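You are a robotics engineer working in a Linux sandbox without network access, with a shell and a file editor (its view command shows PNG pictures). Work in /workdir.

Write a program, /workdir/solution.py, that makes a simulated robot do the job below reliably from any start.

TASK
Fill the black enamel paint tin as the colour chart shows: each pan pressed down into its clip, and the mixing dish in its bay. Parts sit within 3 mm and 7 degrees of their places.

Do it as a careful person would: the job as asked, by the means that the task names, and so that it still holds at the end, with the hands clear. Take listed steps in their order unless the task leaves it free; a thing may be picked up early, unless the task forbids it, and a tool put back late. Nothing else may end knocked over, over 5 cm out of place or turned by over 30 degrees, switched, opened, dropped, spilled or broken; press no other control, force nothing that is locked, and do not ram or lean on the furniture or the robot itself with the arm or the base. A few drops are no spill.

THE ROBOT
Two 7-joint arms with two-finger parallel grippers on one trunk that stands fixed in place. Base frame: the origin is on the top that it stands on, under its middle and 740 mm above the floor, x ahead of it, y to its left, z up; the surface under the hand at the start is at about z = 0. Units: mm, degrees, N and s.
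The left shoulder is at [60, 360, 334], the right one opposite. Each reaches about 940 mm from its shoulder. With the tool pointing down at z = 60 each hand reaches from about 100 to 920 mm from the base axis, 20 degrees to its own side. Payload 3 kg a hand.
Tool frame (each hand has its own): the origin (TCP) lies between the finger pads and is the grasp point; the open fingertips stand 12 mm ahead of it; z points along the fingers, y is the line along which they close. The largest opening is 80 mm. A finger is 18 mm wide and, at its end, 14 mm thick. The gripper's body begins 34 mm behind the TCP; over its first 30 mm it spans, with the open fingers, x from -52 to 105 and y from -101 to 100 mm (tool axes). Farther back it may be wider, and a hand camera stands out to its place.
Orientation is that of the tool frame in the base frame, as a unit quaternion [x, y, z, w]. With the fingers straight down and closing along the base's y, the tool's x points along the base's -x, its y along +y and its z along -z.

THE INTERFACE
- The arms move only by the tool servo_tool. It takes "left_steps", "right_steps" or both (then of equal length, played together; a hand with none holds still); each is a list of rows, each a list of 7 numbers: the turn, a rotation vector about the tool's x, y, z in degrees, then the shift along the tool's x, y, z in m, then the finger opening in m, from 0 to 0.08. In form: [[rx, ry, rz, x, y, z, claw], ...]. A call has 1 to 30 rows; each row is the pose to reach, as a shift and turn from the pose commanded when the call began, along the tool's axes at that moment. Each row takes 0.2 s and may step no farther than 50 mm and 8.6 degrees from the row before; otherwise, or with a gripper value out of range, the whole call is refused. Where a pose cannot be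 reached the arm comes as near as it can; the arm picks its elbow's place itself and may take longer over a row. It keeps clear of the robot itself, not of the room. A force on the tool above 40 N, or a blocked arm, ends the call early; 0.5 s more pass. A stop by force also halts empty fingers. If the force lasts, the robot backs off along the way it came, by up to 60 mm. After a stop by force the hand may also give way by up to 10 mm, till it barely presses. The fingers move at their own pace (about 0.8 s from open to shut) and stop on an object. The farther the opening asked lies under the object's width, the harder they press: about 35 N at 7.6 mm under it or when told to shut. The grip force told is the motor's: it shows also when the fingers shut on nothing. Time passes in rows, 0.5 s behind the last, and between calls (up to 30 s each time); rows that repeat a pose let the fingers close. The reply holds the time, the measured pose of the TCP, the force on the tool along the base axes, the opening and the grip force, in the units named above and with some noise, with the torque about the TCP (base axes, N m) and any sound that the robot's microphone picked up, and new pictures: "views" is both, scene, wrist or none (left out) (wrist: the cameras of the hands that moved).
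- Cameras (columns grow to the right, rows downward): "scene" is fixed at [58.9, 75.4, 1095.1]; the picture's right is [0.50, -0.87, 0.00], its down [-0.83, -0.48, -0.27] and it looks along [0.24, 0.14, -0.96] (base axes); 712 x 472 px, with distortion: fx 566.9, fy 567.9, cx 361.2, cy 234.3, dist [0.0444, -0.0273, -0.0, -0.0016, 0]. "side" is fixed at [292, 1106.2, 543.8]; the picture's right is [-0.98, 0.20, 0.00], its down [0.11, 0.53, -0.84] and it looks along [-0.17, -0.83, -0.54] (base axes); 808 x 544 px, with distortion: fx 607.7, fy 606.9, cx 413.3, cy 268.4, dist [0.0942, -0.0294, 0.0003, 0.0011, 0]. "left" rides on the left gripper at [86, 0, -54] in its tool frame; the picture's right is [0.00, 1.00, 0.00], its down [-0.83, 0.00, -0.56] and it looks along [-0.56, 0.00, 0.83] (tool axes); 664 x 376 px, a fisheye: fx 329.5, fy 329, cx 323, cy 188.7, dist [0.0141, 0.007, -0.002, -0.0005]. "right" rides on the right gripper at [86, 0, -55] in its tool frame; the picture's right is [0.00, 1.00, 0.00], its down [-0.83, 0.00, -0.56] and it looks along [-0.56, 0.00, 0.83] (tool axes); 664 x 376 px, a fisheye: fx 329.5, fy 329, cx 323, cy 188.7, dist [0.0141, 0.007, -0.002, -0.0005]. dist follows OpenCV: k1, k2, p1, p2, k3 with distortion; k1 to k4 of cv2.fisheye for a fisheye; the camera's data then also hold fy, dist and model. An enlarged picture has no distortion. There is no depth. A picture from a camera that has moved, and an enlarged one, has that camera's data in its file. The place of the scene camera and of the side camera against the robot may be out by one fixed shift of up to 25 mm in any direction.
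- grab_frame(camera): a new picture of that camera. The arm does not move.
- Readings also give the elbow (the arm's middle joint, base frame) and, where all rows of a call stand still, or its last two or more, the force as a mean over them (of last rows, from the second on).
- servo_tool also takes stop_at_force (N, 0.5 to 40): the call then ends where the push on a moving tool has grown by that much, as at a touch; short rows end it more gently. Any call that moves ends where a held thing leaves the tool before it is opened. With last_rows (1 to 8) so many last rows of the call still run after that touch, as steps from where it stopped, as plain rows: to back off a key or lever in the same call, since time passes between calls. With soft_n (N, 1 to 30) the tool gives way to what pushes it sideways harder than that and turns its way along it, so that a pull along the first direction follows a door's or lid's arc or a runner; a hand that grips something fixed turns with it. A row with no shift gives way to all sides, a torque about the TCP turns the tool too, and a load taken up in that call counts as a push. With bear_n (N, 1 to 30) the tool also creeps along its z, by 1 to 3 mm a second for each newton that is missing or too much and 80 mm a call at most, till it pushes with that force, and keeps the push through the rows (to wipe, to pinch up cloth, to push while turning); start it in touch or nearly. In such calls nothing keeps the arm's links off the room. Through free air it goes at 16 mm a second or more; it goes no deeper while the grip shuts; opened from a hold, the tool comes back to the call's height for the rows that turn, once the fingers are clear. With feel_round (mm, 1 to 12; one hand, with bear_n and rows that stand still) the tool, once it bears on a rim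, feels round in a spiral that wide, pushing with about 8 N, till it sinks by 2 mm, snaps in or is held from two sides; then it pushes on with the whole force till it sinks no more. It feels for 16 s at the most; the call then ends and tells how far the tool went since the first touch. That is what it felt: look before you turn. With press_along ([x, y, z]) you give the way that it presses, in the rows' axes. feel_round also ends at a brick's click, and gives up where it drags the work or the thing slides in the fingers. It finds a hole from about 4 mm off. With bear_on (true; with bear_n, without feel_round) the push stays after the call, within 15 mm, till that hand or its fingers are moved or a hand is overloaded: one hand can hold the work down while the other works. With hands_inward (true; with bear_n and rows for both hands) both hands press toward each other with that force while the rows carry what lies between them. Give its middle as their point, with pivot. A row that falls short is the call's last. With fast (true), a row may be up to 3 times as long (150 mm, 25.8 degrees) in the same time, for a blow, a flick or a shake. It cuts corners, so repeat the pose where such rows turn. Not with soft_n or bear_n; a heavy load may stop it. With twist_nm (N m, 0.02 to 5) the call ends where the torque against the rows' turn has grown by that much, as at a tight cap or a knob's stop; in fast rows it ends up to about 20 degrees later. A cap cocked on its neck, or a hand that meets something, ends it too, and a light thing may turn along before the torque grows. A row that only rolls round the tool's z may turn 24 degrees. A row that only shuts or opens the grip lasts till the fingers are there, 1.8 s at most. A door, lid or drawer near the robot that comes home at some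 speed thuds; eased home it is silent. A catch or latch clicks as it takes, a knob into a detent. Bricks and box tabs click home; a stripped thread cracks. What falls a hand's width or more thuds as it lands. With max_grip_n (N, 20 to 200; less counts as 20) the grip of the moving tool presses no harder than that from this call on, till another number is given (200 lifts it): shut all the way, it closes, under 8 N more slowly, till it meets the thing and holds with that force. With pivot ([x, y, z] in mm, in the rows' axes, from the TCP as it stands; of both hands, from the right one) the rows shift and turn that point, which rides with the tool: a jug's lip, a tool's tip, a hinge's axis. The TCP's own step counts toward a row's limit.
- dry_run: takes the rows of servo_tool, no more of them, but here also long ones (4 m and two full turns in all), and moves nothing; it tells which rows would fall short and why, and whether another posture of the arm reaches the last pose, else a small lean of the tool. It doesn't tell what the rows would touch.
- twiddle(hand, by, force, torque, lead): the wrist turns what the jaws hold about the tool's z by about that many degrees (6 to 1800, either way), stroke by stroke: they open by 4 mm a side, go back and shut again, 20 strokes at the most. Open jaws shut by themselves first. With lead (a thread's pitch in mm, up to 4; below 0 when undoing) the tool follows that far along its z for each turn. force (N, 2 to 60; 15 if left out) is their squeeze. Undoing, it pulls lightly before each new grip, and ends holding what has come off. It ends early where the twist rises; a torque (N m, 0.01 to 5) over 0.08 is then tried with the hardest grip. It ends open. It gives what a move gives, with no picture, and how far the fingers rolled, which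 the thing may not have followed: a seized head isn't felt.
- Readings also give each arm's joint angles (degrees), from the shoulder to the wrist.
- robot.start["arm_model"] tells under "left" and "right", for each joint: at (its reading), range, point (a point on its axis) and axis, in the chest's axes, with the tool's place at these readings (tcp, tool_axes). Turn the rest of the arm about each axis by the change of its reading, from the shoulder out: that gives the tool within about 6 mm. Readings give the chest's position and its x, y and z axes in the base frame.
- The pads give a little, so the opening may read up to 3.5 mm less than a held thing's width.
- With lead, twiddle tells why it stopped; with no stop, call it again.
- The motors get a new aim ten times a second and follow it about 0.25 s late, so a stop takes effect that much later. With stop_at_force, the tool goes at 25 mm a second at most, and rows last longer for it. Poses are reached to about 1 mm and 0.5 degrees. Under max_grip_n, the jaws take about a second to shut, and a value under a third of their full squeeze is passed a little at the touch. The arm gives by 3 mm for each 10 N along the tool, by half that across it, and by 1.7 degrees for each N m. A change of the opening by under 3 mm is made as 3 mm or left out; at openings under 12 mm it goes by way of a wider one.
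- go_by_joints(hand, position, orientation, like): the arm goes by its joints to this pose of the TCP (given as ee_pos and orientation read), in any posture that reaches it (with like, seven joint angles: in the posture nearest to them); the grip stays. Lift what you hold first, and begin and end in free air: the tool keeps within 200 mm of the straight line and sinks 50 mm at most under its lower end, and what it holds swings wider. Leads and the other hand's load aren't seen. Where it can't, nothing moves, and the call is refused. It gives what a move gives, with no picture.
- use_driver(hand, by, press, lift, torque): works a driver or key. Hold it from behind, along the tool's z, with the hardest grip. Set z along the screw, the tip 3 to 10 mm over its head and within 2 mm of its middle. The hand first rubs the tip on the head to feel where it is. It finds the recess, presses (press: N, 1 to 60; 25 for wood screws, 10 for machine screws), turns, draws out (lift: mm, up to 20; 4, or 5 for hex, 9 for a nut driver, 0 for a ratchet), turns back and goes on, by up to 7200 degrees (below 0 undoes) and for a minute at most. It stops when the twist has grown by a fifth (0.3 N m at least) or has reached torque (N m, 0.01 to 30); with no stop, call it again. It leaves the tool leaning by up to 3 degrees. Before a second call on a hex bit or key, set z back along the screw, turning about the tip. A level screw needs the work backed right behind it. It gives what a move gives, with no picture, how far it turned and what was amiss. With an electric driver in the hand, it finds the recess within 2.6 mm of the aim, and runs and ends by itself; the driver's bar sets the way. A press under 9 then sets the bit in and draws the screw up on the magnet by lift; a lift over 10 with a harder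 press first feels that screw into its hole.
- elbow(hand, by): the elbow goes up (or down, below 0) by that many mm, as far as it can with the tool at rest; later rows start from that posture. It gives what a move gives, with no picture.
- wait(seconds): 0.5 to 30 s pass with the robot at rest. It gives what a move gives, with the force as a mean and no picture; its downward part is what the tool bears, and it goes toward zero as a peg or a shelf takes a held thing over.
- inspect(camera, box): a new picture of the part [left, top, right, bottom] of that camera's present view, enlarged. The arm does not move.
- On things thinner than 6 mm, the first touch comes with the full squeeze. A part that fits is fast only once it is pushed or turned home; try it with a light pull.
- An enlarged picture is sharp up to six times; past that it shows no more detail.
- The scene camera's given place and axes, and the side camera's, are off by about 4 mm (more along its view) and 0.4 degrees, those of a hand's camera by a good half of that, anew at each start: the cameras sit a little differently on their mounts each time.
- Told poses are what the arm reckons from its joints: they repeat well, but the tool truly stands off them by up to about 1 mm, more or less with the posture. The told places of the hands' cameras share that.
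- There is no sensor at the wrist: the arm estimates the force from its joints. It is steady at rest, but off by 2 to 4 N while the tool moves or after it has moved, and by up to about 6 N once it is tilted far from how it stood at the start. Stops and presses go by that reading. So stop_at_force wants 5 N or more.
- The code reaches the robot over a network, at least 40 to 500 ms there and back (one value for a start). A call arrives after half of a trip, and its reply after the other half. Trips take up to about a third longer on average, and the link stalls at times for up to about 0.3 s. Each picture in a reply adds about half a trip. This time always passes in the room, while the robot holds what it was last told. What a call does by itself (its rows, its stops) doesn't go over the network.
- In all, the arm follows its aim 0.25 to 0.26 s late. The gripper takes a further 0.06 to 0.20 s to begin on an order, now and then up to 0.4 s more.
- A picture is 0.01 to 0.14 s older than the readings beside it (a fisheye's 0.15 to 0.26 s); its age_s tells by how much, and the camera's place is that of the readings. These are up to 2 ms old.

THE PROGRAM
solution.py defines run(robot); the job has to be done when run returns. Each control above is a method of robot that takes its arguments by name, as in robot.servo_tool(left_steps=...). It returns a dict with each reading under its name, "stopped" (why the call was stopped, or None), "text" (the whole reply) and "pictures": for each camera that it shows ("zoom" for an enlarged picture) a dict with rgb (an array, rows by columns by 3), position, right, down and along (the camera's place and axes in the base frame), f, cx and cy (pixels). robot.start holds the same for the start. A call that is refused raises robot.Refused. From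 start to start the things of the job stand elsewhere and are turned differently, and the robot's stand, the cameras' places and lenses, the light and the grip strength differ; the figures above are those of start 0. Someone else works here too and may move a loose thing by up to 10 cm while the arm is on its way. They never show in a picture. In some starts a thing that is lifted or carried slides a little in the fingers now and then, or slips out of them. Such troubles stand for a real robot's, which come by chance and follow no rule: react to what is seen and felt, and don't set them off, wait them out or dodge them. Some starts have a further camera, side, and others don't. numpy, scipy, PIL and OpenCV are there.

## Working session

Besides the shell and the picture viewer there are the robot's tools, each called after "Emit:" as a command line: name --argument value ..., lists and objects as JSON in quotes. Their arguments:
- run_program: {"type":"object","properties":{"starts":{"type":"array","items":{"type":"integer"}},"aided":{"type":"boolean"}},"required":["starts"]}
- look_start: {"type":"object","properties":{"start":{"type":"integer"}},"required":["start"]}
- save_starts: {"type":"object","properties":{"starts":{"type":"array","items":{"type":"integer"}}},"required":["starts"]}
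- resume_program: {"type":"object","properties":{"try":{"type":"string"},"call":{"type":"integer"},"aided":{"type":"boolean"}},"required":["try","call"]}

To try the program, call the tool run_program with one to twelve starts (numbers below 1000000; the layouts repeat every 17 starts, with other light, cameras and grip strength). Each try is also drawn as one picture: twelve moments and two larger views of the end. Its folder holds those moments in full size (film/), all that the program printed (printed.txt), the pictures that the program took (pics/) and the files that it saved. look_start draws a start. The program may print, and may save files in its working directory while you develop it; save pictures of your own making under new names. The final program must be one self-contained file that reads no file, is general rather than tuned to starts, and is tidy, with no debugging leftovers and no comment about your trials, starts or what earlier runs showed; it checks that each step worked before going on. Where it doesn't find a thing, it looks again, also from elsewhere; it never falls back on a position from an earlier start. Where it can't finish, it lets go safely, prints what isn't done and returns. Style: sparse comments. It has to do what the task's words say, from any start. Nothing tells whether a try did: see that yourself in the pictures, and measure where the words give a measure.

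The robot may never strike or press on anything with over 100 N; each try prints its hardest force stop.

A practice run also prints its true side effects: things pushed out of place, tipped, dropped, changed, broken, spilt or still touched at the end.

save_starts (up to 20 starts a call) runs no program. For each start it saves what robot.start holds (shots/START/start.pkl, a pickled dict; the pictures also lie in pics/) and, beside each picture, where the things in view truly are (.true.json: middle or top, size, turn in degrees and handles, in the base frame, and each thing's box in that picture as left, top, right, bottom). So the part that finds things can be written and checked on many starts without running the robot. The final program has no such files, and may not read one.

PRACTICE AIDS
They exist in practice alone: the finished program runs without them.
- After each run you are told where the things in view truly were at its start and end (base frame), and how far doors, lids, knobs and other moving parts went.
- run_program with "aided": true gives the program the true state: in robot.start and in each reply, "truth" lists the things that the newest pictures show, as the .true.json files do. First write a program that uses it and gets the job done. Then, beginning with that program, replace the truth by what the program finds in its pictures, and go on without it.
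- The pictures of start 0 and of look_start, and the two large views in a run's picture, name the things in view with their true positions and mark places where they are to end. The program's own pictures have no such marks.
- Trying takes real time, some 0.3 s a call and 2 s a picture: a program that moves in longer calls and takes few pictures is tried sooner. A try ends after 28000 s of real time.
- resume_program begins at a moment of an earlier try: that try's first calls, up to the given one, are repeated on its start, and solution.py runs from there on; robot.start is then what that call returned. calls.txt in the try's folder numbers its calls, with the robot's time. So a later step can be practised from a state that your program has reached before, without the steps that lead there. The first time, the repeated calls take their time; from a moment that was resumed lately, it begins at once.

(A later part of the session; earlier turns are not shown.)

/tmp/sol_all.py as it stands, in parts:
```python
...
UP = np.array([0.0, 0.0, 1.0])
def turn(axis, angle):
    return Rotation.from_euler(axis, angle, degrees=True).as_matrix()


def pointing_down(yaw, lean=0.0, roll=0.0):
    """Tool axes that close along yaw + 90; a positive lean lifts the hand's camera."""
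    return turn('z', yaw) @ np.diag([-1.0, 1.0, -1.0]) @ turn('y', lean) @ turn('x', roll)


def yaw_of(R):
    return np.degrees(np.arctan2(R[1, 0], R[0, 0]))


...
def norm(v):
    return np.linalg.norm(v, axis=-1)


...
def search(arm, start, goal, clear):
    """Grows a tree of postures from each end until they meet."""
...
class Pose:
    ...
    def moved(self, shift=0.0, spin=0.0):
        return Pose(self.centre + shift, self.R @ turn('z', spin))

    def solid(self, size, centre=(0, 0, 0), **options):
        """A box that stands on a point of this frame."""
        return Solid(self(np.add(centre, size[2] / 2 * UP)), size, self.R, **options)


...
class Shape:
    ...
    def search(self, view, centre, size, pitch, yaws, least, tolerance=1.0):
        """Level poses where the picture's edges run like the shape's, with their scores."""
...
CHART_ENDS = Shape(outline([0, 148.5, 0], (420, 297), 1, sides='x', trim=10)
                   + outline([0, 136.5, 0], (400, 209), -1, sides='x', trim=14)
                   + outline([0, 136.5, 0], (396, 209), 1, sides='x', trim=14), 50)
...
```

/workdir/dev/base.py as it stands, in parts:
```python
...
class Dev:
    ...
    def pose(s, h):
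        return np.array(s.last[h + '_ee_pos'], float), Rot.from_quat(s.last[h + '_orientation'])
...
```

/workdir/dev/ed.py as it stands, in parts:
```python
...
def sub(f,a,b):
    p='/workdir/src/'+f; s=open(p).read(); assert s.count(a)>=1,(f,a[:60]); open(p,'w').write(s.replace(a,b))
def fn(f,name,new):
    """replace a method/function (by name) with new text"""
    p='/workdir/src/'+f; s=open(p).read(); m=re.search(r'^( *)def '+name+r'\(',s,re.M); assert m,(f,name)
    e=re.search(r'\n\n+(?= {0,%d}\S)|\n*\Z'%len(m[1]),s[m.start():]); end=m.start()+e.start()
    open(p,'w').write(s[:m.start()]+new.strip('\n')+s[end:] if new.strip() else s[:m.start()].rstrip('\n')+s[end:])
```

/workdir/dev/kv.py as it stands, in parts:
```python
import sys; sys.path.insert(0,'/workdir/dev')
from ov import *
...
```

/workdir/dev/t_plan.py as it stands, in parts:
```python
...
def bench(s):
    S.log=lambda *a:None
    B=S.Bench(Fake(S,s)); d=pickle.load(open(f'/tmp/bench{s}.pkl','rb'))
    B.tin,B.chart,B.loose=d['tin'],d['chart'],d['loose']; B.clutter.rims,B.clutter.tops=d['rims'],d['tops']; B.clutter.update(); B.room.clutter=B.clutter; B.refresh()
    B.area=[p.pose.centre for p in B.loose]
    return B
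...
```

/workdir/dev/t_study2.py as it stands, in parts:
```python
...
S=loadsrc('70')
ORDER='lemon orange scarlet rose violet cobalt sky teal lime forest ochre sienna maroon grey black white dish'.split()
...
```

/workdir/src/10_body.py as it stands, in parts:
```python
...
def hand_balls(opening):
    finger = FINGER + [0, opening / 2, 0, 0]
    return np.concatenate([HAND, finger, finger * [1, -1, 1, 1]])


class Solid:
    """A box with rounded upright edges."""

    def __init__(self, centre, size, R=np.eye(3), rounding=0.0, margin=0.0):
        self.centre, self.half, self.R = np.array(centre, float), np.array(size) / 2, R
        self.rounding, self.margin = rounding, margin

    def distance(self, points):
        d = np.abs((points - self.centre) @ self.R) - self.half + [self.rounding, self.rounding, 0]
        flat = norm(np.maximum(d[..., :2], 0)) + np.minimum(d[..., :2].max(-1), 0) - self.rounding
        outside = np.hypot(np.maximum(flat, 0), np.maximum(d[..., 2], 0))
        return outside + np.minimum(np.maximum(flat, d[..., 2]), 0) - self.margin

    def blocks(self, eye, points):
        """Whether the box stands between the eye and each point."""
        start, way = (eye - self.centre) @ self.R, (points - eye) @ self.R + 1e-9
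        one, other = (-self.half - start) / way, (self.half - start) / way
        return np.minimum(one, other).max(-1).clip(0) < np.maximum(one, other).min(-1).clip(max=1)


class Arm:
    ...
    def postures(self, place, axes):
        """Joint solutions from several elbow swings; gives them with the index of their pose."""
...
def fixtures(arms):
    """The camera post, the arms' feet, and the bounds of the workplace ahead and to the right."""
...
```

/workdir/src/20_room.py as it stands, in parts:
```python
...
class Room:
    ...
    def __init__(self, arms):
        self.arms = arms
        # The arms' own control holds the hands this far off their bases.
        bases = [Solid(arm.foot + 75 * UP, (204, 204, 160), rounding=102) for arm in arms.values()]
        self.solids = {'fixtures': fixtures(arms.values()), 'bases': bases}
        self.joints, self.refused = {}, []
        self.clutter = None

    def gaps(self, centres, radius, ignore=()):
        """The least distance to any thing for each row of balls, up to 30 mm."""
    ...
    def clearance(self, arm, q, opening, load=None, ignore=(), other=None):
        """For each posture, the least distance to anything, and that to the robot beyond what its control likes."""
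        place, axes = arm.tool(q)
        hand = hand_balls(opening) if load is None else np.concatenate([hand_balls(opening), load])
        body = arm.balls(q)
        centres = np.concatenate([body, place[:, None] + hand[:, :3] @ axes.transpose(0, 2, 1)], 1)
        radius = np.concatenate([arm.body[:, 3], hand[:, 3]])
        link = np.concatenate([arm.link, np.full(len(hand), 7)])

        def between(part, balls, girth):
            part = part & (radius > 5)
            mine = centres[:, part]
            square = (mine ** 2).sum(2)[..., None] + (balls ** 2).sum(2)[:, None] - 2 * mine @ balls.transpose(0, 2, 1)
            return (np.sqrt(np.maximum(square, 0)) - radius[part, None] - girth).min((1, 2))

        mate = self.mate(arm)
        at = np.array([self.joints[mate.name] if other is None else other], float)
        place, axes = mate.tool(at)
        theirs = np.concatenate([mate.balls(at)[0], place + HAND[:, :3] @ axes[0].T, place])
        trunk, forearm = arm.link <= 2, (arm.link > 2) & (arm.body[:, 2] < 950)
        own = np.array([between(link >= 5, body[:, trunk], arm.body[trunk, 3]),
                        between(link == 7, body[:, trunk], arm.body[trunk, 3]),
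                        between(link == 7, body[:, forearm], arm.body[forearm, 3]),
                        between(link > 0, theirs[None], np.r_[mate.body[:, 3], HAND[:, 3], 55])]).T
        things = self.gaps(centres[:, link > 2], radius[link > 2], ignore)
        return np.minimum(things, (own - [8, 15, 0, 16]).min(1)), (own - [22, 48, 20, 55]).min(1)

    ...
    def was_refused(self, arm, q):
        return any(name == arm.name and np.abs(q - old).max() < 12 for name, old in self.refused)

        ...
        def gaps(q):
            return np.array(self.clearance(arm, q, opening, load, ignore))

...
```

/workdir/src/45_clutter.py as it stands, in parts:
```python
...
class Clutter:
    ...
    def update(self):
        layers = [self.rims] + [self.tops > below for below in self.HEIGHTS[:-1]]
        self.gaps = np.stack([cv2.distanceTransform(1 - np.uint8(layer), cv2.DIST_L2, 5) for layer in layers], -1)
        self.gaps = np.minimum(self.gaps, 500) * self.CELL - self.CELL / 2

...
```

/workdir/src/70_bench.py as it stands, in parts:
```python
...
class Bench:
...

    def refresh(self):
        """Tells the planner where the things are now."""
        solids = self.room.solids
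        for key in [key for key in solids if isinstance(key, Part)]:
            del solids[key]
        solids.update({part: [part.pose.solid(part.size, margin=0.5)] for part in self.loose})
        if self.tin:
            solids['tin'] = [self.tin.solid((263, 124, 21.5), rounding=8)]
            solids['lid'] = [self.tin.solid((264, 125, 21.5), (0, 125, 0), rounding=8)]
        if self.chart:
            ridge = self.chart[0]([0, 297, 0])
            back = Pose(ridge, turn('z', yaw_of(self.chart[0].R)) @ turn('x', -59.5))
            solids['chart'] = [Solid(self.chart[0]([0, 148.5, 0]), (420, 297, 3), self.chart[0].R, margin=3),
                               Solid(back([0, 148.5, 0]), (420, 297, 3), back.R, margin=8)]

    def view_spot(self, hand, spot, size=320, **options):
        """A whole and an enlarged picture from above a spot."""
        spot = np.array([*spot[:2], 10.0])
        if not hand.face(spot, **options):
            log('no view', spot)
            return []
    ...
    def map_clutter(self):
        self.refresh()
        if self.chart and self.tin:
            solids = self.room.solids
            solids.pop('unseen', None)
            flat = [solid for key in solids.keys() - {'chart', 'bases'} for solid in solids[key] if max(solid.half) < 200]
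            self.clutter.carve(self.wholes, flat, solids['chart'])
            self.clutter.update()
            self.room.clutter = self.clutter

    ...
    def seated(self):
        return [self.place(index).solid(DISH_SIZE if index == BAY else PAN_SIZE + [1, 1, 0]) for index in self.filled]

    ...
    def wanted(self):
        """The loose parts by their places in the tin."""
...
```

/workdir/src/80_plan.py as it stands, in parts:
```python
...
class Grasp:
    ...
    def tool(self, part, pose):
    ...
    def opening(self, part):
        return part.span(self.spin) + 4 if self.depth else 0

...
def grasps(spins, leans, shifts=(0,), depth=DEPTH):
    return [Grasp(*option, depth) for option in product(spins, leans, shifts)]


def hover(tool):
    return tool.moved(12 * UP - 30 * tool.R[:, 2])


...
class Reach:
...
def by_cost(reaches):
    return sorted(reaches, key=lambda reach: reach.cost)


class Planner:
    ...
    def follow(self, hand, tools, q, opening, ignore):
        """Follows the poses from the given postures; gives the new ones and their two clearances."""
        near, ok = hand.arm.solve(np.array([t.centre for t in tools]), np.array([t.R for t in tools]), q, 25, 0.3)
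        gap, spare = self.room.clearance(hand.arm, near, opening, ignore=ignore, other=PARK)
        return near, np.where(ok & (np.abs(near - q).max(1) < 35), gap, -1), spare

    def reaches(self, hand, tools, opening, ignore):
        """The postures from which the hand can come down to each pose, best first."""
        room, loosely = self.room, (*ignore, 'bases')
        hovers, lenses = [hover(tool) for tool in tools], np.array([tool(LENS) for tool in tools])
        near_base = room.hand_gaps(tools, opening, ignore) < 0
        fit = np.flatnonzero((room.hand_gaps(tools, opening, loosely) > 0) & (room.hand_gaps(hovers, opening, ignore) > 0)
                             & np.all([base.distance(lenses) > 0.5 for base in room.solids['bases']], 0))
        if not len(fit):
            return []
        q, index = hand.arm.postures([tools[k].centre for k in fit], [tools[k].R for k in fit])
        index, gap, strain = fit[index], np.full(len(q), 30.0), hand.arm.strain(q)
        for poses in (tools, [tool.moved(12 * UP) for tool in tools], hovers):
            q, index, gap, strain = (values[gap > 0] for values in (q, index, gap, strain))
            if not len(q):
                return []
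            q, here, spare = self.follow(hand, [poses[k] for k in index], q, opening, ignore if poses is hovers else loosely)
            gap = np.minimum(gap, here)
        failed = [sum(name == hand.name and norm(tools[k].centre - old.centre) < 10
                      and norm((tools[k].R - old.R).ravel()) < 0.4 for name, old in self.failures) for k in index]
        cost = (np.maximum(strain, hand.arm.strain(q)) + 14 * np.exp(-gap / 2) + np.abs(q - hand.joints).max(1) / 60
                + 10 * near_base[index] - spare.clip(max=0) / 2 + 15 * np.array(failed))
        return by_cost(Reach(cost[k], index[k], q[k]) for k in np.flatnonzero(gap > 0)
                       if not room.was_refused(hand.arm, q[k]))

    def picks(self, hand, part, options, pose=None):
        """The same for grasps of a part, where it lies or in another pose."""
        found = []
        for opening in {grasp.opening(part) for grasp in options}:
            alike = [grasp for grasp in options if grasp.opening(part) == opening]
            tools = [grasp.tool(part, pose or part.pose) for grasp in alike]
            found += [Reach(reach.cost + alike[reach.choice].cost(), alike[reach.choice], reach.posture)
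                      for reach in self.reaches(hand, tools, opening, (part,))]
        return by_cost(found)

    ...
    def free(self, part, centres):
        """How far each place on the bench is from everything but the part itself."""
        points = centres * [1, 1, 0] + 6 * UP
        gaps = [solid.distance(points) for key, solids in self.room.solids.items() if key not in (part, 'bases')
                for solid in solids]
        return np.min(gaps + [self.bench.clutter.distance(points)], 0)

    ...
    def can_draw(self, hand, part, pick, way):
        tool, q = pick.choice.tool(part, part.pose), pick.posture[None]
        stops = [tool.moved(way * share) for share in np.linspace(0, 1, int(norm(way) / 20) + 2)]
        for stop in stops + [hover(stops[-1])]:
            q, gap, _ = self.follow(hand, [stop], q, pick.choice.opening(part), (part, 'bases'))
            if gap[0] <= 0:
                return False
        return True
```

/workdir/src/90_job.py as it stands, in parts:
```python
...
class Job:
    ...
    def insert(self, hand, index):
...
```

```bash
cd /workdir
python3 - <<'E'
import sys; sys.path.insert(0,'/workdir/dev')
from ed import *
sub('10_body.py','''class Solid:
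    """A box with rounded upright edges."""''','''def hand_corners(opening):
    """The points of a hand that the arms' own control keeps off the arms' bases."""
    body = [(93.1, 10.5, -51.6), (105.7, 10.1, -70.1), (-48.8, 14.5, -46.5), (-47.5, 16, -94)]
    paired = [(13.9, 92.3, -38.6), (13.9, 97.6, -60.8), (28.4, 79.5, -125.4)]
    fingers = [(x, opening / 2 + y, z) for x, thick, z in ((7.5, 12.9, 9.1), (7.3, 16.3, -7.2)) for y in (0, thick)]
    return np.array([(x, y * share, z) for x, y, z in body for share in (-1, 0, 1)]
                    + [(x * side, y * share, z) for x, y, z in paired for side in (-1, 1) for share in (-1, 0, 1)]
                    + [(x * side, y * share, z) for x, y, z in fingers for side in (-1, 1) for share in (-1, 1)])


class Solid:
    """A box with rounded upright edges."""''')
sub('20_room.py','''        # The arms' own control holds the hands this far off their bases.
        bases = [Solid(arm.foot + 75 * UP, (204, 204, 160), rounding=102) for arm in arms.values()]
        self.solids = {'fixtures': fixtures(arms.values()), 'bases': bases}
''','''        self.solids = {'fixtures': fixtures(arms.values())}
        self.bases = [Solid(arm.foot + [x, -y * np.sign(arm.foot[1]), 38.2 + tall / 2], (172.6, 172.6, tall),
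                            rounding=86.3, margin=10.8)
                      for arm in arms.values() for x, y, tall in ((5.3, 6.2, 116.3), (-68.9, 2.1, 75))]
''')
fn('20_room.py','hand_gaps','''
    def leeway(self, place, axes, opening):
        """How much nearer to the arms' bases their control would let a hand come, for each pose."""
        corners = place[:, None] + hand_corners(opening) @ axes.transpose(0, 2, 1)
        return np.min([base.distance(corners).min(1) for base in self.bases], 0)

    def hand_gaps(self, tools, opening, ignore=()):
        balls = hand_balls(opening)
        place, axes = np.array([tool.centre for tool in tools]), np.array([tool.R for tool in tools])
        things = self.gaps(place[:, None] + balls[:, :3] @ axes.transpose(0, 2, 1), balls[:, 3], ignore)
        return np.minimum(things, self.leeway(place, axes, opening))
''')
sub('20_room.py','''        body = arm.balls(q)
        centres''','''        body, leeway = arm.balls(q), self.leeway(place, axes, opening)
        centres''')
sub('20_room.py','''        things = self.gaps(centres[:, link > 2], radius[link > 2], ignore)
''','''        things = np.minimum(self.gaps(centres[:, link > 2], radius[link > 2], ignore), leeway)
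''')

fn('70_bench.py','refresh','''
    def refresh(self):
        """Tells the planner where the things are now."""
        solids = self.room.solids
        for key in [key for key in solids if isinstance(key, Part)]:
            del solids[key]
        solids.update({part: [part.pose.solid(part.size, margin=0.5)] for part in self.loose})
        if self.tin:
            for key, v, floor in (('tin', 0, 14.2), ('lid', 125, 3)):
                solids[key] = [self.tin.solid((263, 124, floor), (0, v, 0), rounding=8)]
                for side in (-1, 1):
                    solids[key] += [self.tin.solid((260, 3.5, 21.5), (0, v + 60.5 * side, 0)),
                                    self.tin.solid((3.5, 121, 21.5), (130 * side, v, 0))]
            solids['tin'] += self.seated()
        if self.chart:
            ridge = self.chart[0]([0, 297, 0])
            back = Pose(ridge, turn('z', yaw_of(self.chart[0].R)) @ turn('x', -59.5))
            solids['chart'] = [Solid(self.chart[0]([0, 146, 0]), (420, 302, 3), self.chart[0].R, margin=3),
                               Solid(back([0, 148.5, 0]), (420, 297, 3), back.R, margin=8)]
''')
sub('70_bench.py',"solids.keys() - {'chart', 'bases'} for solid in solids[key] if max(solid.half) < 200]","solids.keys() - {'chart'} for solid in solids[key] if max(solid.half) < 200]")

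fn('80_plan.py','reaches','''
    def reaches(self, hand, tools, opening, ignore):
        """The postures from which the hand can come down to each pose, best first."""
        room, hovers = self.room, [hover(tool) for tool in tools]
        fit = np.flatnonzero((room.hand_gaps(tools, opening, ignore) > 0) & (room.hand_gaps(hovers, opening, ignore) > 0))
        if not len(fit):
            return []
        q, index = hand.arm.postures([tools[k].centre for k in fit], [tools[k].R for k in fit])
        index, gap, strain = fit[index], np.full(len(q), 30.0), hand.arm.strain(q)
        for poses in (tools, [tool.moved(12 * UP) for tool in tools], hovers):
            q, index, gap, strain = (values[gap > 0] for values in (q, index, gap, strain))
            if not len(q):
                return []
            q, here, spare = self.follow(hand, [poses[k] for k in index], q, opening, ignore)
            gap = np.minimum(gap, here)
        failed = [sum(name == hand.name and norm(tools[k].centre - old.centre) < 10
                      and norm((tools[k].R - old.R).ravel()) < 0.4 for name, old in self.failures) for k in index]
        cost = (np.maximum(strain, hand.arm.strain(q)) + 14 * np.exp(-gap / 2) + np.abs(q - hand.joints).max(1) / 60
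                - spare.clip(max=0) / 2 + 15 * np.array(failed) ** 2)
        return by_cost(Reach(cost[k], index[k], q[k]) for k in np.flatnonzero(gap > 0)
                       if not room.was_refused(hand.arm, q[k]))
''')
sub('80_plan.py',"if key not in (part, 'bases')\n                for solid in solids]","if key is not part for solid in solids]")
sub('80_plan.py',"(part, 'bases'))","(part,))")
E
cat > /tmp/g.py <<'E'
import sys; sys.path.insert(0,'dev')
from t_plan import *
for s,k in ((12,0),(11,0),(12,9),(12,12)):
    B=bench(s); P=S.Planner(B); p=B.wanted()[k]; print(s,ORDER[k],p.pose.centre.round(),round(S.yaw_of(p.pose.R)))
    for depth in (5.2,3.5,0):
        opts=S.grasps([a for a in range(0,360,15)],(-20,0,20,30,40,45,50,53,56),(0,4,7),depth)
        g=np.array([B.room.hand_gaps([o.tool(p,p.pose)],o.opening(p),(p,))[0] for o in opts])
        print(' ',depth,[(opts[i].spin,opts[i].lean,opts[i].shift,round(float(g[i]),1)) for i in np.argsort(-g)[:6]])
        for h in B.hands.values():
            r=P.picks(h,p,[o for o,x in zip(opts,g) if x>0]) if (g>0).any() else []
            if r: print('     ',h.name,[(round(x.cost),x.choice.spin,x.choice.lean,x.choice.shift) for x in r[:4]])
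E
python3 /tmp/g.py
```

```text
12 lemon [172. 356.   0.] 20
  5.2 [(345, 50, 7, -1.8), (30, 53, 7, -2.5), (330, 50, 7, -2.7), (30, 53, 4, -3.5), (345, 50, 4, -4.3), (315, 50, 7, -4.5)]
  3.5 [(345, 50, 7, -1.0), (330, 50, 7, -2.2), (30, 53, 7, -2.4), (315, 53, 4, -4.0), (300, 53, 7, -4.0), (345, 53, 0, -4.0)]
  0 [(345, 53, 7, -0.5), (345, 53, 4, -0.5), (315, 53, 7, -0.5), (300, 53, 7, -0.5), (330, 53, 7, -0.5), (330, 53, 4, -0.5)]
11 lemon [137. 433.   0.] 171
  5.2 [(240, 53, 7, 5.7), (240, 56, 4, 4.0), (255, 56, 4, 4.0), (240, 56, 7, 4.0), (225, 56, 7, 4.0), (240, 56, 0, 4.0)]
      left [(42, 255, 56, 7), (43, 255, 56, 7), (43, 255, 53, 7), (43, 255, 53, 7)]
  3.5 [(240, 53, 7, 6.0), (240, 56, 4, 5.7), (255, 56, 7, 5.7), (240, 56, 7, 5.7), (225, 56, 7, 5.7), (225, 56, 4, 5.7)]
      left [(42, 255, 56, 7), (42, 255, 56, 7), (43, 255, 53, 7), (43, 255, 53, 7)]
  0 [(225, 56, 7, 9.2), (255, 56, 7, 9.2), (240, 56, 7, 9.2), (240, 56, 4, 9.2), (210, 56, 7, 8.2), (225, 56, 4, 8.0)]
      left [(34, 255, 56, 7), (34, 255, 56, 7), (35, 255, 56, 4), (35, 210, 56, 7)]
12 forest [ 33. 231.   0.] 82
  5.2 [(240, 56, 7, -8.5), (240, 53, 7, -10.4), (240, 56, 4, -11.3), (225, 45, 7, -12.0), (225, 56, 4, -12.0), (225, 50, 4, -12.0)]
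  3.5 [(240, 56, 7, -8.0), (225, 56, 7, -10.0), (240, 53, 7, -10.1), (240, 56, 4, -10.9), (225, 53, 0, -12.0), (225, 45, 7, -12.0)]
  0 [(240, 56, 7, -7.3), (240, 53, 7, -9.5), (225, 56, 7, -10.0), (240, 56, 4, -10.1), (240, 50, 7, -12.0), (225, 50, 4, -12.0)]
12 maroon [522.  87.   0.] -2
  5.2 [(330, 40, 7, 6.6), (180, 40, 7, 6.6), (210, 40, 4, 6.6), (210, 40, 7, 6.6), (225, 40, 0, 6.6), (240, 40, 7, 6.6)]
      right [(5, 90, -20, 0), (7, 90, -20, 0), (7, 270, 20, 0), (9, 90, -20, 4)]
      left [(6, 270, 20, 0), (8, 270, 20, 0), (8, 270, 20, 0), (9, 270, 30, 0)]
  3.5 [(195, 40, 4, 8.3), (195, 40, 7, 8.3), (195, 40, 0, 8.3), (270, 40, 0, 8.3), (270, 40, 4, 8.3), (210, 40, 0, 8.3)]
      right [(5, 90, -20, 0), (7, 90, -20, 0), (7, 270, 20, 0), (9, 90, -20, 4)]
      left [(5, 270, 20, 0), (7, 270, 20, 0), (7, 270, 20, 0), (8, 270, 30, 0)]
  0 [(195, 40, 0, 11.8), (195, 40, 4, 11.8), (195, 40, 7, 11.8), (270, 40, 4, 11.8), (270, 40, 7, 11.8), (270, 40, 0, 11.8)]
      right [(1, 30, 0, 0), (3, 45, 0, 0), (3, 30, 0, 0), (3, 30, 0, 0)]
      left [(2, 30, 0, 0), (4, 45, 0, 0), (4, 300, 20, 0), (4, 285, 20, 0)]
```

```bash
cd /workdir && grep -h -A14 "== slide" runs/014_start*/log.txt | grep -v "^dry" | grep -E "== slide|sight|TROUBLE|stopped" | cut -c1-165 | head -40; grep -h -c "== slide" runs/016_start*/log.txt | tr '\n' ' '
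```

```text
== slide 6 left Grasp(spin=0, lean=20, shift=0) 12 [447.5  97.4   0. ] [447.52237896  82.39005055   0.        ]
sight [447.5  97.4   0. ] [447.51  94.09  -0.24] 51.1 20 0.78
    771.1 l [445.3  90.8  26.5] w 0.0 F [-0.6, -0.9, 1.0] stopped in row 16 (left hand): the force on the tool changed by as much as was asked; the commanded pose no
== slide 0 left Grasp(spin=135, lean=57, shift=0) 34 [163.4 286.9   0. ] [178.35612214 286.86769666   0.        ]
sight [163.4 286.9   0. ] [164.32 286.69   0.  ] 176.1 12 0.76
TROUBLE the part is not where it was
== slide 0 left Grasp(spin=120, lean=50, shift=0) 33 [165.7 288.2   0. ] [180.70688164 288.17588929   0.        ]
sight [165.7 288.2   0. ] [164.66 287.53   0.09] 175.9 14 0.77
    703.4 l [167.  283.7  26.6] w 0.0 F [1.0, -1.5, -0.3] stopped in row 15 (left hand): the force on the tool changed by as much as was asked; the commanded pose no
== slide 0 right Grasp(spin=330, lean=-20, shift=0) 23 [168.1 285.8   0. ] [181.0896883  278.25970545   0.        ]
== slide 0 right Grasp(spin=300, lean=-20, shift=0) 24 [168.9 284.3   0. ] [181.85137106 276.83439651   0.        ]
== slide 0 right Grasp(spin=0, lean=-20, shift=0) 26 [169.  284.7   0. ] [181.95721398 277.18114907   0.        ]
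== slide 0 right Grasp(spin=195, lean=40, shift=0) 29 [168.7 284.6   0. ] [176.20538235 271.58076718   0.        ]
sight [168.7 284.6   0. ] [168.28 283.98  -0.7 ] 176.1 19 0.78
TROUBLE there is no room for the fingers
== slide 0 right Grasp(spin=165, lean=40, shift=0) 30 [169.  284.3   0. ] [176.51743146 271.32586093   0.        ]
sight [169.  284.3   0. ] [168.74 285.17   0.  ] 176.2 18 0.78
TROUBLE there is no room for the fingers
== slide 0 right Grasp(spin=105, lean=50, shift=0) 31 [168.6 284.4   0. ] [176.13115973 271.37905276   0.        ]
sight [168.6 284.4   0. ] [168.84 285.28  -0.08] 176.2 14 0.8
    848.4 r [169.7 281.6  26.5] w 0.0 F [-0.7, 1.7, 0.3] stopped in row 16 (right hand): the force on the tool changed by as much as was asked; the commanded pose no
== slide 0 right Grasp(spin=105, lean=50, shift=0) 31 [168.7 284.3   0. ] [194.69901728 269.3109609    0.        ]
sight [168.7 284.3   0. ] [168.96 285.02   0.  ] 176.1 12 0.8
TROUBLE the part is not where it was
== slide 0 right Grasp(spin=120, lean=40, shift=0) 32 [168.6 284.3   0. ] [194.62197258 269.27443369   0.        ]
sight [168.6 284.3   0. ] [169.17 284.94  -0.04] 176.1 14 0.8
TROUBLE there is no room for the fingers
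== slide 8 left Grasp(spin=315, lean=50, shift=0) 29 [120.6 518.2   0. ] [113.08598762 505.2298115    0.        ]
sight [120.6 518.2   0. ] [120.45 518.9    0.  ] 51.8 15 0.85
    640.2 l [123.9 519.5  26.7] w 0.0 F [-2.7, -1.0, 2.1] stopped in row 15 (left hand): the force on the tool changed by as much as was asked; the commanded pose no
== slide 8 left Grasp(spin=315, lean=50, shift=0) 28 [119.4 515.4   0. ] [104.3905884 515.4379215   0.       ]
sight [119.4 515.4   0. ] [119.11 518.1    0.22] 51.2 15 0.85
    694.7 l [122.6 518.8  26.9] w 0.0 F [-2.2, -0.1, 1.4] stopped in row 14 (left hand): the force on the tool changed by as much as was asked; the commanded pose no
== slide 8 left Grasp(spin=315, lean=50, shift=0) 28 [119.9 513.4   0. ] [127.37676858 500.43416791   0.        ]
sight [119.9 513.4   0. ] [118.71 518.03   0.31] 51.3 16 0.85
    739.9 l [121.9 518.5  27. ] w 0.0 F [-0.5, -1.7, 3.0] stopped in row 14 (left hand): the force on the tool changed by as much as was asked; the commanded pose no
== slide 8 left Grasp(spin=315, lean=50, shift=0) 28 [118.8 515.2   0. ] [133.84393575 489.18678004   0.        ]
sight [118.8 515.2   0. ] [118.77 518.05   0.2 ] 51.2 15 0.85
    785.3 l [122.  518.5  26.9] w 0.0 F [-1.0, -1.2, 1.7] stopped in row 13 (left hand): the force on the tool changed by as much as was asked; the commanded pose no
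== slide 8 left Grasp(spin=330, lean=40, shift=0) 28 [124.5 505.3   0. ] [154.50813843 505.2667882    0.        ]
0 0 0 136 0 0 0 4 0 0 3 1 
```

```bash
cd /workdir && for f in runs/01[46]_start*/log.txt; do python3 - "$f" <<'E'
import sys,re,numpy as np
L=[l for l in open(sys.argv[1]) if l.startswith('==') or l.startswith('sight') or l.startswith('TROUBLE')]
n=0
for i,l in enumerate(L):
    if l.startswith('== slide') and n<4:
        idx=l.split()[2]; g=re.search(r'spin=(-?\d+), lean=(-?\d+)',l); a=re.findall(r'\[(.*?)\]',l); p,w=[np.array(x.split(),float) for x in a]
        if L[i+1].startswith('sight'): p=np.array(re.findall(r'\[(.*?)\]',L[i+1])[1].split(),float)
        j=next((j for j in range(i+1,len(L)) if L[j].startswith('==')),len(L)); tr=any(x.startswith('TROUBLE') for x in L[i:j])
        nx=[k for k in range(i+1,len(L)) if L[k].startswith('==') and L[k].split()[2]==idx]
        if tr or not nx: continue
        k=nx[0]; s=L[k+1]; q=np.array(re.findall(r'\[(.*?)\]',s)[1].split(),float) if s.startswith('sight') else None
        n+=1; print(sys.argv[1][5:16],idx,g[1],g[2],p[:2].round(),w[:2].round(),q is not None and (q-p)[:2].round(),s.split()[-1])
E
done
```

```text
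014_start0/ 6 0 20 [448.  94.] [448.  82.] [  1. -14.] 0.81
014_start14 0 120 50 [165. 288.] [181. 288.] [17. -2.] 0.25
014_start14 0 330 -20 [168. 287.] [181. 278.] [18. -3.] 0.26
014_start14 0 105 50 [169. 285.] [176. 271.] [ -1. -13.] 0.31
014_start6/ 8 315 50 [120. 519.] [113. 505.] [-13. -14.] 0.24
014_start6/ 8 315 50 [119. 518.] [104. 515.] [-13.  -9.] 0.24
014_start6/ 8 315 50 [119. 518.] [127. 500.] [ 7. -3.] 0.47
014_start6/ 8 315 50 [119. 518.] [134. 489.] [ 14. -15.] 0.35
016_start12 8 90 -20 [238. 555.] [ 8. 13.] [ 7. 14.] 0.85
016_start12 8 90 -20 [246. 569.] [ 8. 13.] [ 8. 13.] 0.85
016_start12 8 90 -20 [253. 582.] [13.  8.] [12.  7.] 0.85
016_start12 8 90 -20 [266. 589.] [15.  0.] [15. -0.] 0.87
016_start8/ 3 345 40 [180. 508.] [-13.   8.] [-13.   8.] 0.84
```

```bash
cd /workdir && cat > /tmp/g.py <<'E'
import sys; sys.path.insert(0,'dev')
from t_plan import *
from itertools import product
for s,k in ((12,0),(12,9),(11,0)):
    B=bench(s); P=S.Planner(B); p=B.wanted()[k]; print(s,ORDER[k],p.pose.centre.round(),round(S.yaw_of(p.pose.R)))
    G=B.clutter.ground; B.clutter.tops[(G[...,0]<20)&(abs(G[...,1])<450)]=0; B.clutter.update()
    for depth,side in product((5.2,3.5),(0,10,-10,20,-20)):
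        opts=S.grasps([a for a in range(0,360,15)],(0,20,30,40,45,48,50,53,56),(0,4,7),depth)
        T=[(t:=o.tool(p,p.pose)).moved(t.R[:,1]*side) for o in opts]; w=39.5+2*abs(side)
        g=B.room.hand_gaps(T,w,(p,)); ok=np.flatnonzero(g>0); txt=''
        for h in B.hands.values():
            r=P.reaches(h,[T[i] for i in ok],w,(p,)) if len(ok) else []
            if r: txt+=f' {h.name[0]} {[(round(x.cost),opts[ok[x.choice]].spin,opts[ok[x.choice]].lean,opts[ok[x.choice]].shift) for x in r[:1]]}'
        print(' ',depth,side,[(opts[i].spin,opts[i].lean,opts[i].shift,round(float(g[i]),1)) for i in np.argsort(-g)[:2]],txt)
E
python3 /tmp/g.py
```

```text
12 lemon [172. 356.   0.] 20
  5.2 0 [(345, 50, 7, -1.8), (30, 53, 7, -2.5)] 
  5.2 10 [(330, 50, 7, -1.8), (345, 50, 7, -2.2)] 
  5.2 -10 [(345, 50, 7, -1.8), (330, 50, 7, -3.0)] 
  5.2 20 [(300, 45, 7, -0.1), (300, 48, 7, -0.3)] 
  5.2 -20 [(0, 50, 4, -1.8), (345, 50, 7, -1.8)] 
  3.5 0 [(345, 50, 7, -1.0), (330, 50, 7, -2.2)] 
  3.5 10 [(330, 50, 7, -0.7), (315, 50, 7, -1.7)] 
  3.5 -10 [(345, 50, 7, -0.8), (330, 50, 7, -2.7)] 
  3.5 20 [(315, 50, 4, -0.1), (330, 50, 7, -0.1)] 
  3.5 -20 [(345, 50, 7, -0.1), (0, 50, 4, -1.3)] 
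12 forest [ 33. 231.   0.] 82
  5.2 0 [(225, 45, 7, 6.6), (195, 45, 7, 6.6)]  r [(7, 225, 40, 7)] l [(7, 150, 53, 7)]
  5.2 10 [(180, 45, 7, 6.6), (150, 45, 7, 6.6)]  r [(23, 210, 48, 7)] l [(7, 150, 53, 7)]
  5.2 -10 [(210, 40, 7, 6.6), (165, 45, 7, 6.6)]  r [(7, 225, 40, 7)] l [(8, 210, 53, 7)]
  5.2 20 [(150, 40, 7, 6.6), (165, 45, 7, 6.6)]  r [(18, 150, 40, 4)] l [(6, 150, 53, 7)]
  5.2 -20 [(210, 40, 4, 6.6), (195, 40, 7, 6.6)]  r [(15, 225, 53, 7)] l [(8, 210, 53, 4)]
  3.5 0 [(225, 45, 7, 8.3), (165, 45, 7, 8.3)]  r [(7, 225, 40, 7)] l [(6, 150, 56, 7)]
  3.5 10 [(165, 45, 7, 8.3), (180, 45, 7, 8.3)]  r [(23, 210, 48, 7)] l [(6, 150, 56, 7)]
  3.5 -10 [(165, 45, 7, 8.3), (210, 45, 0, 8.3)]  r [(7, 225, 40, 7)] l [(7, 225, 56, 7)]
  3.5 20 [(180, 45, 7, 8.3), (165, 45, 7, 8.3)]  r [(18, 150, 40, 4)] l [(6, 150, 56, 7)]
  3.5 -20 [(210, 40, 7, 8.3), (195, 45, 0, 8.3)]  r [(15, 225, 53, 7)] l [(7, 225, 56, 7)]
11 lemon [137. 433.   0.] 171
  5.2 0 [(240, 53, 7, 5.7), (255, 56, 4, 4.0)]  l [(9, 255, 56, 7)]
  5.2 10 [(210, 53, 7, 6.0), (225, 53, 7, 5.7)]  l [(12, 255, 56, 7)]
  5.2 -10 [(255, 53, 7, 5.8), (240, 53, 7, 5.7)]  l [(9, 255, 56, 7)]
  5.2 20 [(225, 53, 7, 6.5), (210, 53, 4, 6.5)]  l [(9, 255, 56, 7)]
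  5.2 -20 [(240, 56, 0, 4.0), (240, 56, 4, 4.0)] 
  3.5 0 [(240, 53, 7, 6.0), (225, 56, 4, 5.7)]  l [(8, 255, 56, 7)]
  3.5 10 [(210, 53, 7, 6.3), (225, 53, 7, 6.0)]  l [(10, 255, 56, 7)]
  3.5 -10 [(255, 53, 7, 6.1), (240, 53, 7, 6.0)]  l [(8, 255, 56, 7)]
  3.5 20 [(225, 53, 7, 8.2), (210, 53, 7, 6.6)]  l [(9, 255, 56, 7)]
  3.5 -20 [(240, 56, 0, 5.7), (225, 56, 4, 5.7)] 
```

```bash
cd /workdir && cat > /tmp/h.py <<'E'
import sys; sys.path.insert(0,'dev')
from t_plan import *
from itertools import product
B=bench(12); P=S.Planner(B); p=B.wanted()[0]
G=B.clutter.ground; B.clutter.tops[(G[...,0]<20)&(abs(G[...,1])<450)]=0; B.clutter.update()
def tool(pt,yaw,lean,roll,w):
    R=S.pointing_down(yaw,lean,roll); c=np.array([[x,s*(w/2+y),12.2] for x in (-9,9) for s in (-1,1) for y in (0,15)])@R.T
    k=c[:,2].argmin(); return S.Pose(pt-c[k],R)
for pt in ((172,380,5),(172,356,5),(172,334,5),(172,300,5),(156,356,5),(158,368,5)):
  for w in (80,40):
    opts=list(product(range(-90,91,15),(20,30,40,45,50,55),(-30,-20,-12,12,20,30)))
    T=[tool(np.array(pt,float),*o,w) for o in opts]; g=B.room.hand_gaps(T,w,(p,)); ok=np.flatnonzero(g>0); txt=''
    for h in B.hands.values():
        r=P.reaches(h,[T[i] for i in ok],w,(p,)) if len(ok) else []
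        if r: txt+=f' {h.name[0]} {[(round(x.cost),*opts[ok[x.choice]]) for x in r[:2]]}'
    print(pt,w,len(ok),[(*opts[i],round(float(g[i]),1)) for i in np.argsort(-g)[:2]],txt)
E
python3 /tmp/h.py
```

```text
(172, 380, 5) 80 27 [(30, 50, 30, 5.0), (45, 45, 20, 5.0)]  r [(3, -15, 45, -20), (6, -15, 40, -12)] l [(9, 0, 50, 30), (9, 0, 50, 30)]
(172, 380, 5) 40 1 [(30, 50, 20, 0.4), (-15, 50, -20, -0.3)]  l [(22, 30, 50, 20), (22, 30, 50, 20)]
(172, 356, 5) 80 18 [(30, 45, 12, 4.9), (-30, 45, -12, 4.9)]  r [(4, -30, 45, -12), (5, -30, 50, -20)] l [(12, -15, 50, -30), (12, -15, 50, -30)]
(172, 356, 5) 40 0 [(-30, 50, -20, -0.9), (-15, 50, -12, -0.9)] 
(172, 334, 5) 80 18 [(-30, 50, -30, 5.0), (-30, 45, -12, 4.9)]  r [(4, -30, 45, -12), (5, -15, 50, -20)] l [(10, -15, 50, -30), (10, -15, 50, -30)]
(172, 334, 5) 40 0 [(15, 50, 20, -0.3), (-45, 50, -20, -0.4)] 
(172, 300, 5) 80 55 [(-45, 45, -30, 5.0), (-30, 45, -30, 5.0)]  r [(2, 0, 40, 12), (3, 0, 45, 12)] l [(7, -15, 50, -30), (7, -15, 50, -30)]
(172, 300, 5) 40 6 [(0, 45, -30, 3.7), (15, 45, 12, 3.3)]  r [(6, 0, 45, -30), (6, 15, 45, 12)] l [(11, 0, 45, -30), (11, 0, 45, -30)]
(156, 356, 5) 80 0 [(30, 50, 12, -0.6), (0, 55, -30, -1.8)] 
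(156, 356, 5) 40 0 [(-15, 55, 30, -7.6), (-30, 55, 30, -7.6)] 
(158, 368, 5) 80 0 [(-15, 50, -20, -0.3), (30, 50, 12, -1.7)] 
(158, 368, 5) 40 0 [(45, 55, 12, -3.4), (30, 55, 20, -5.7)] 
```

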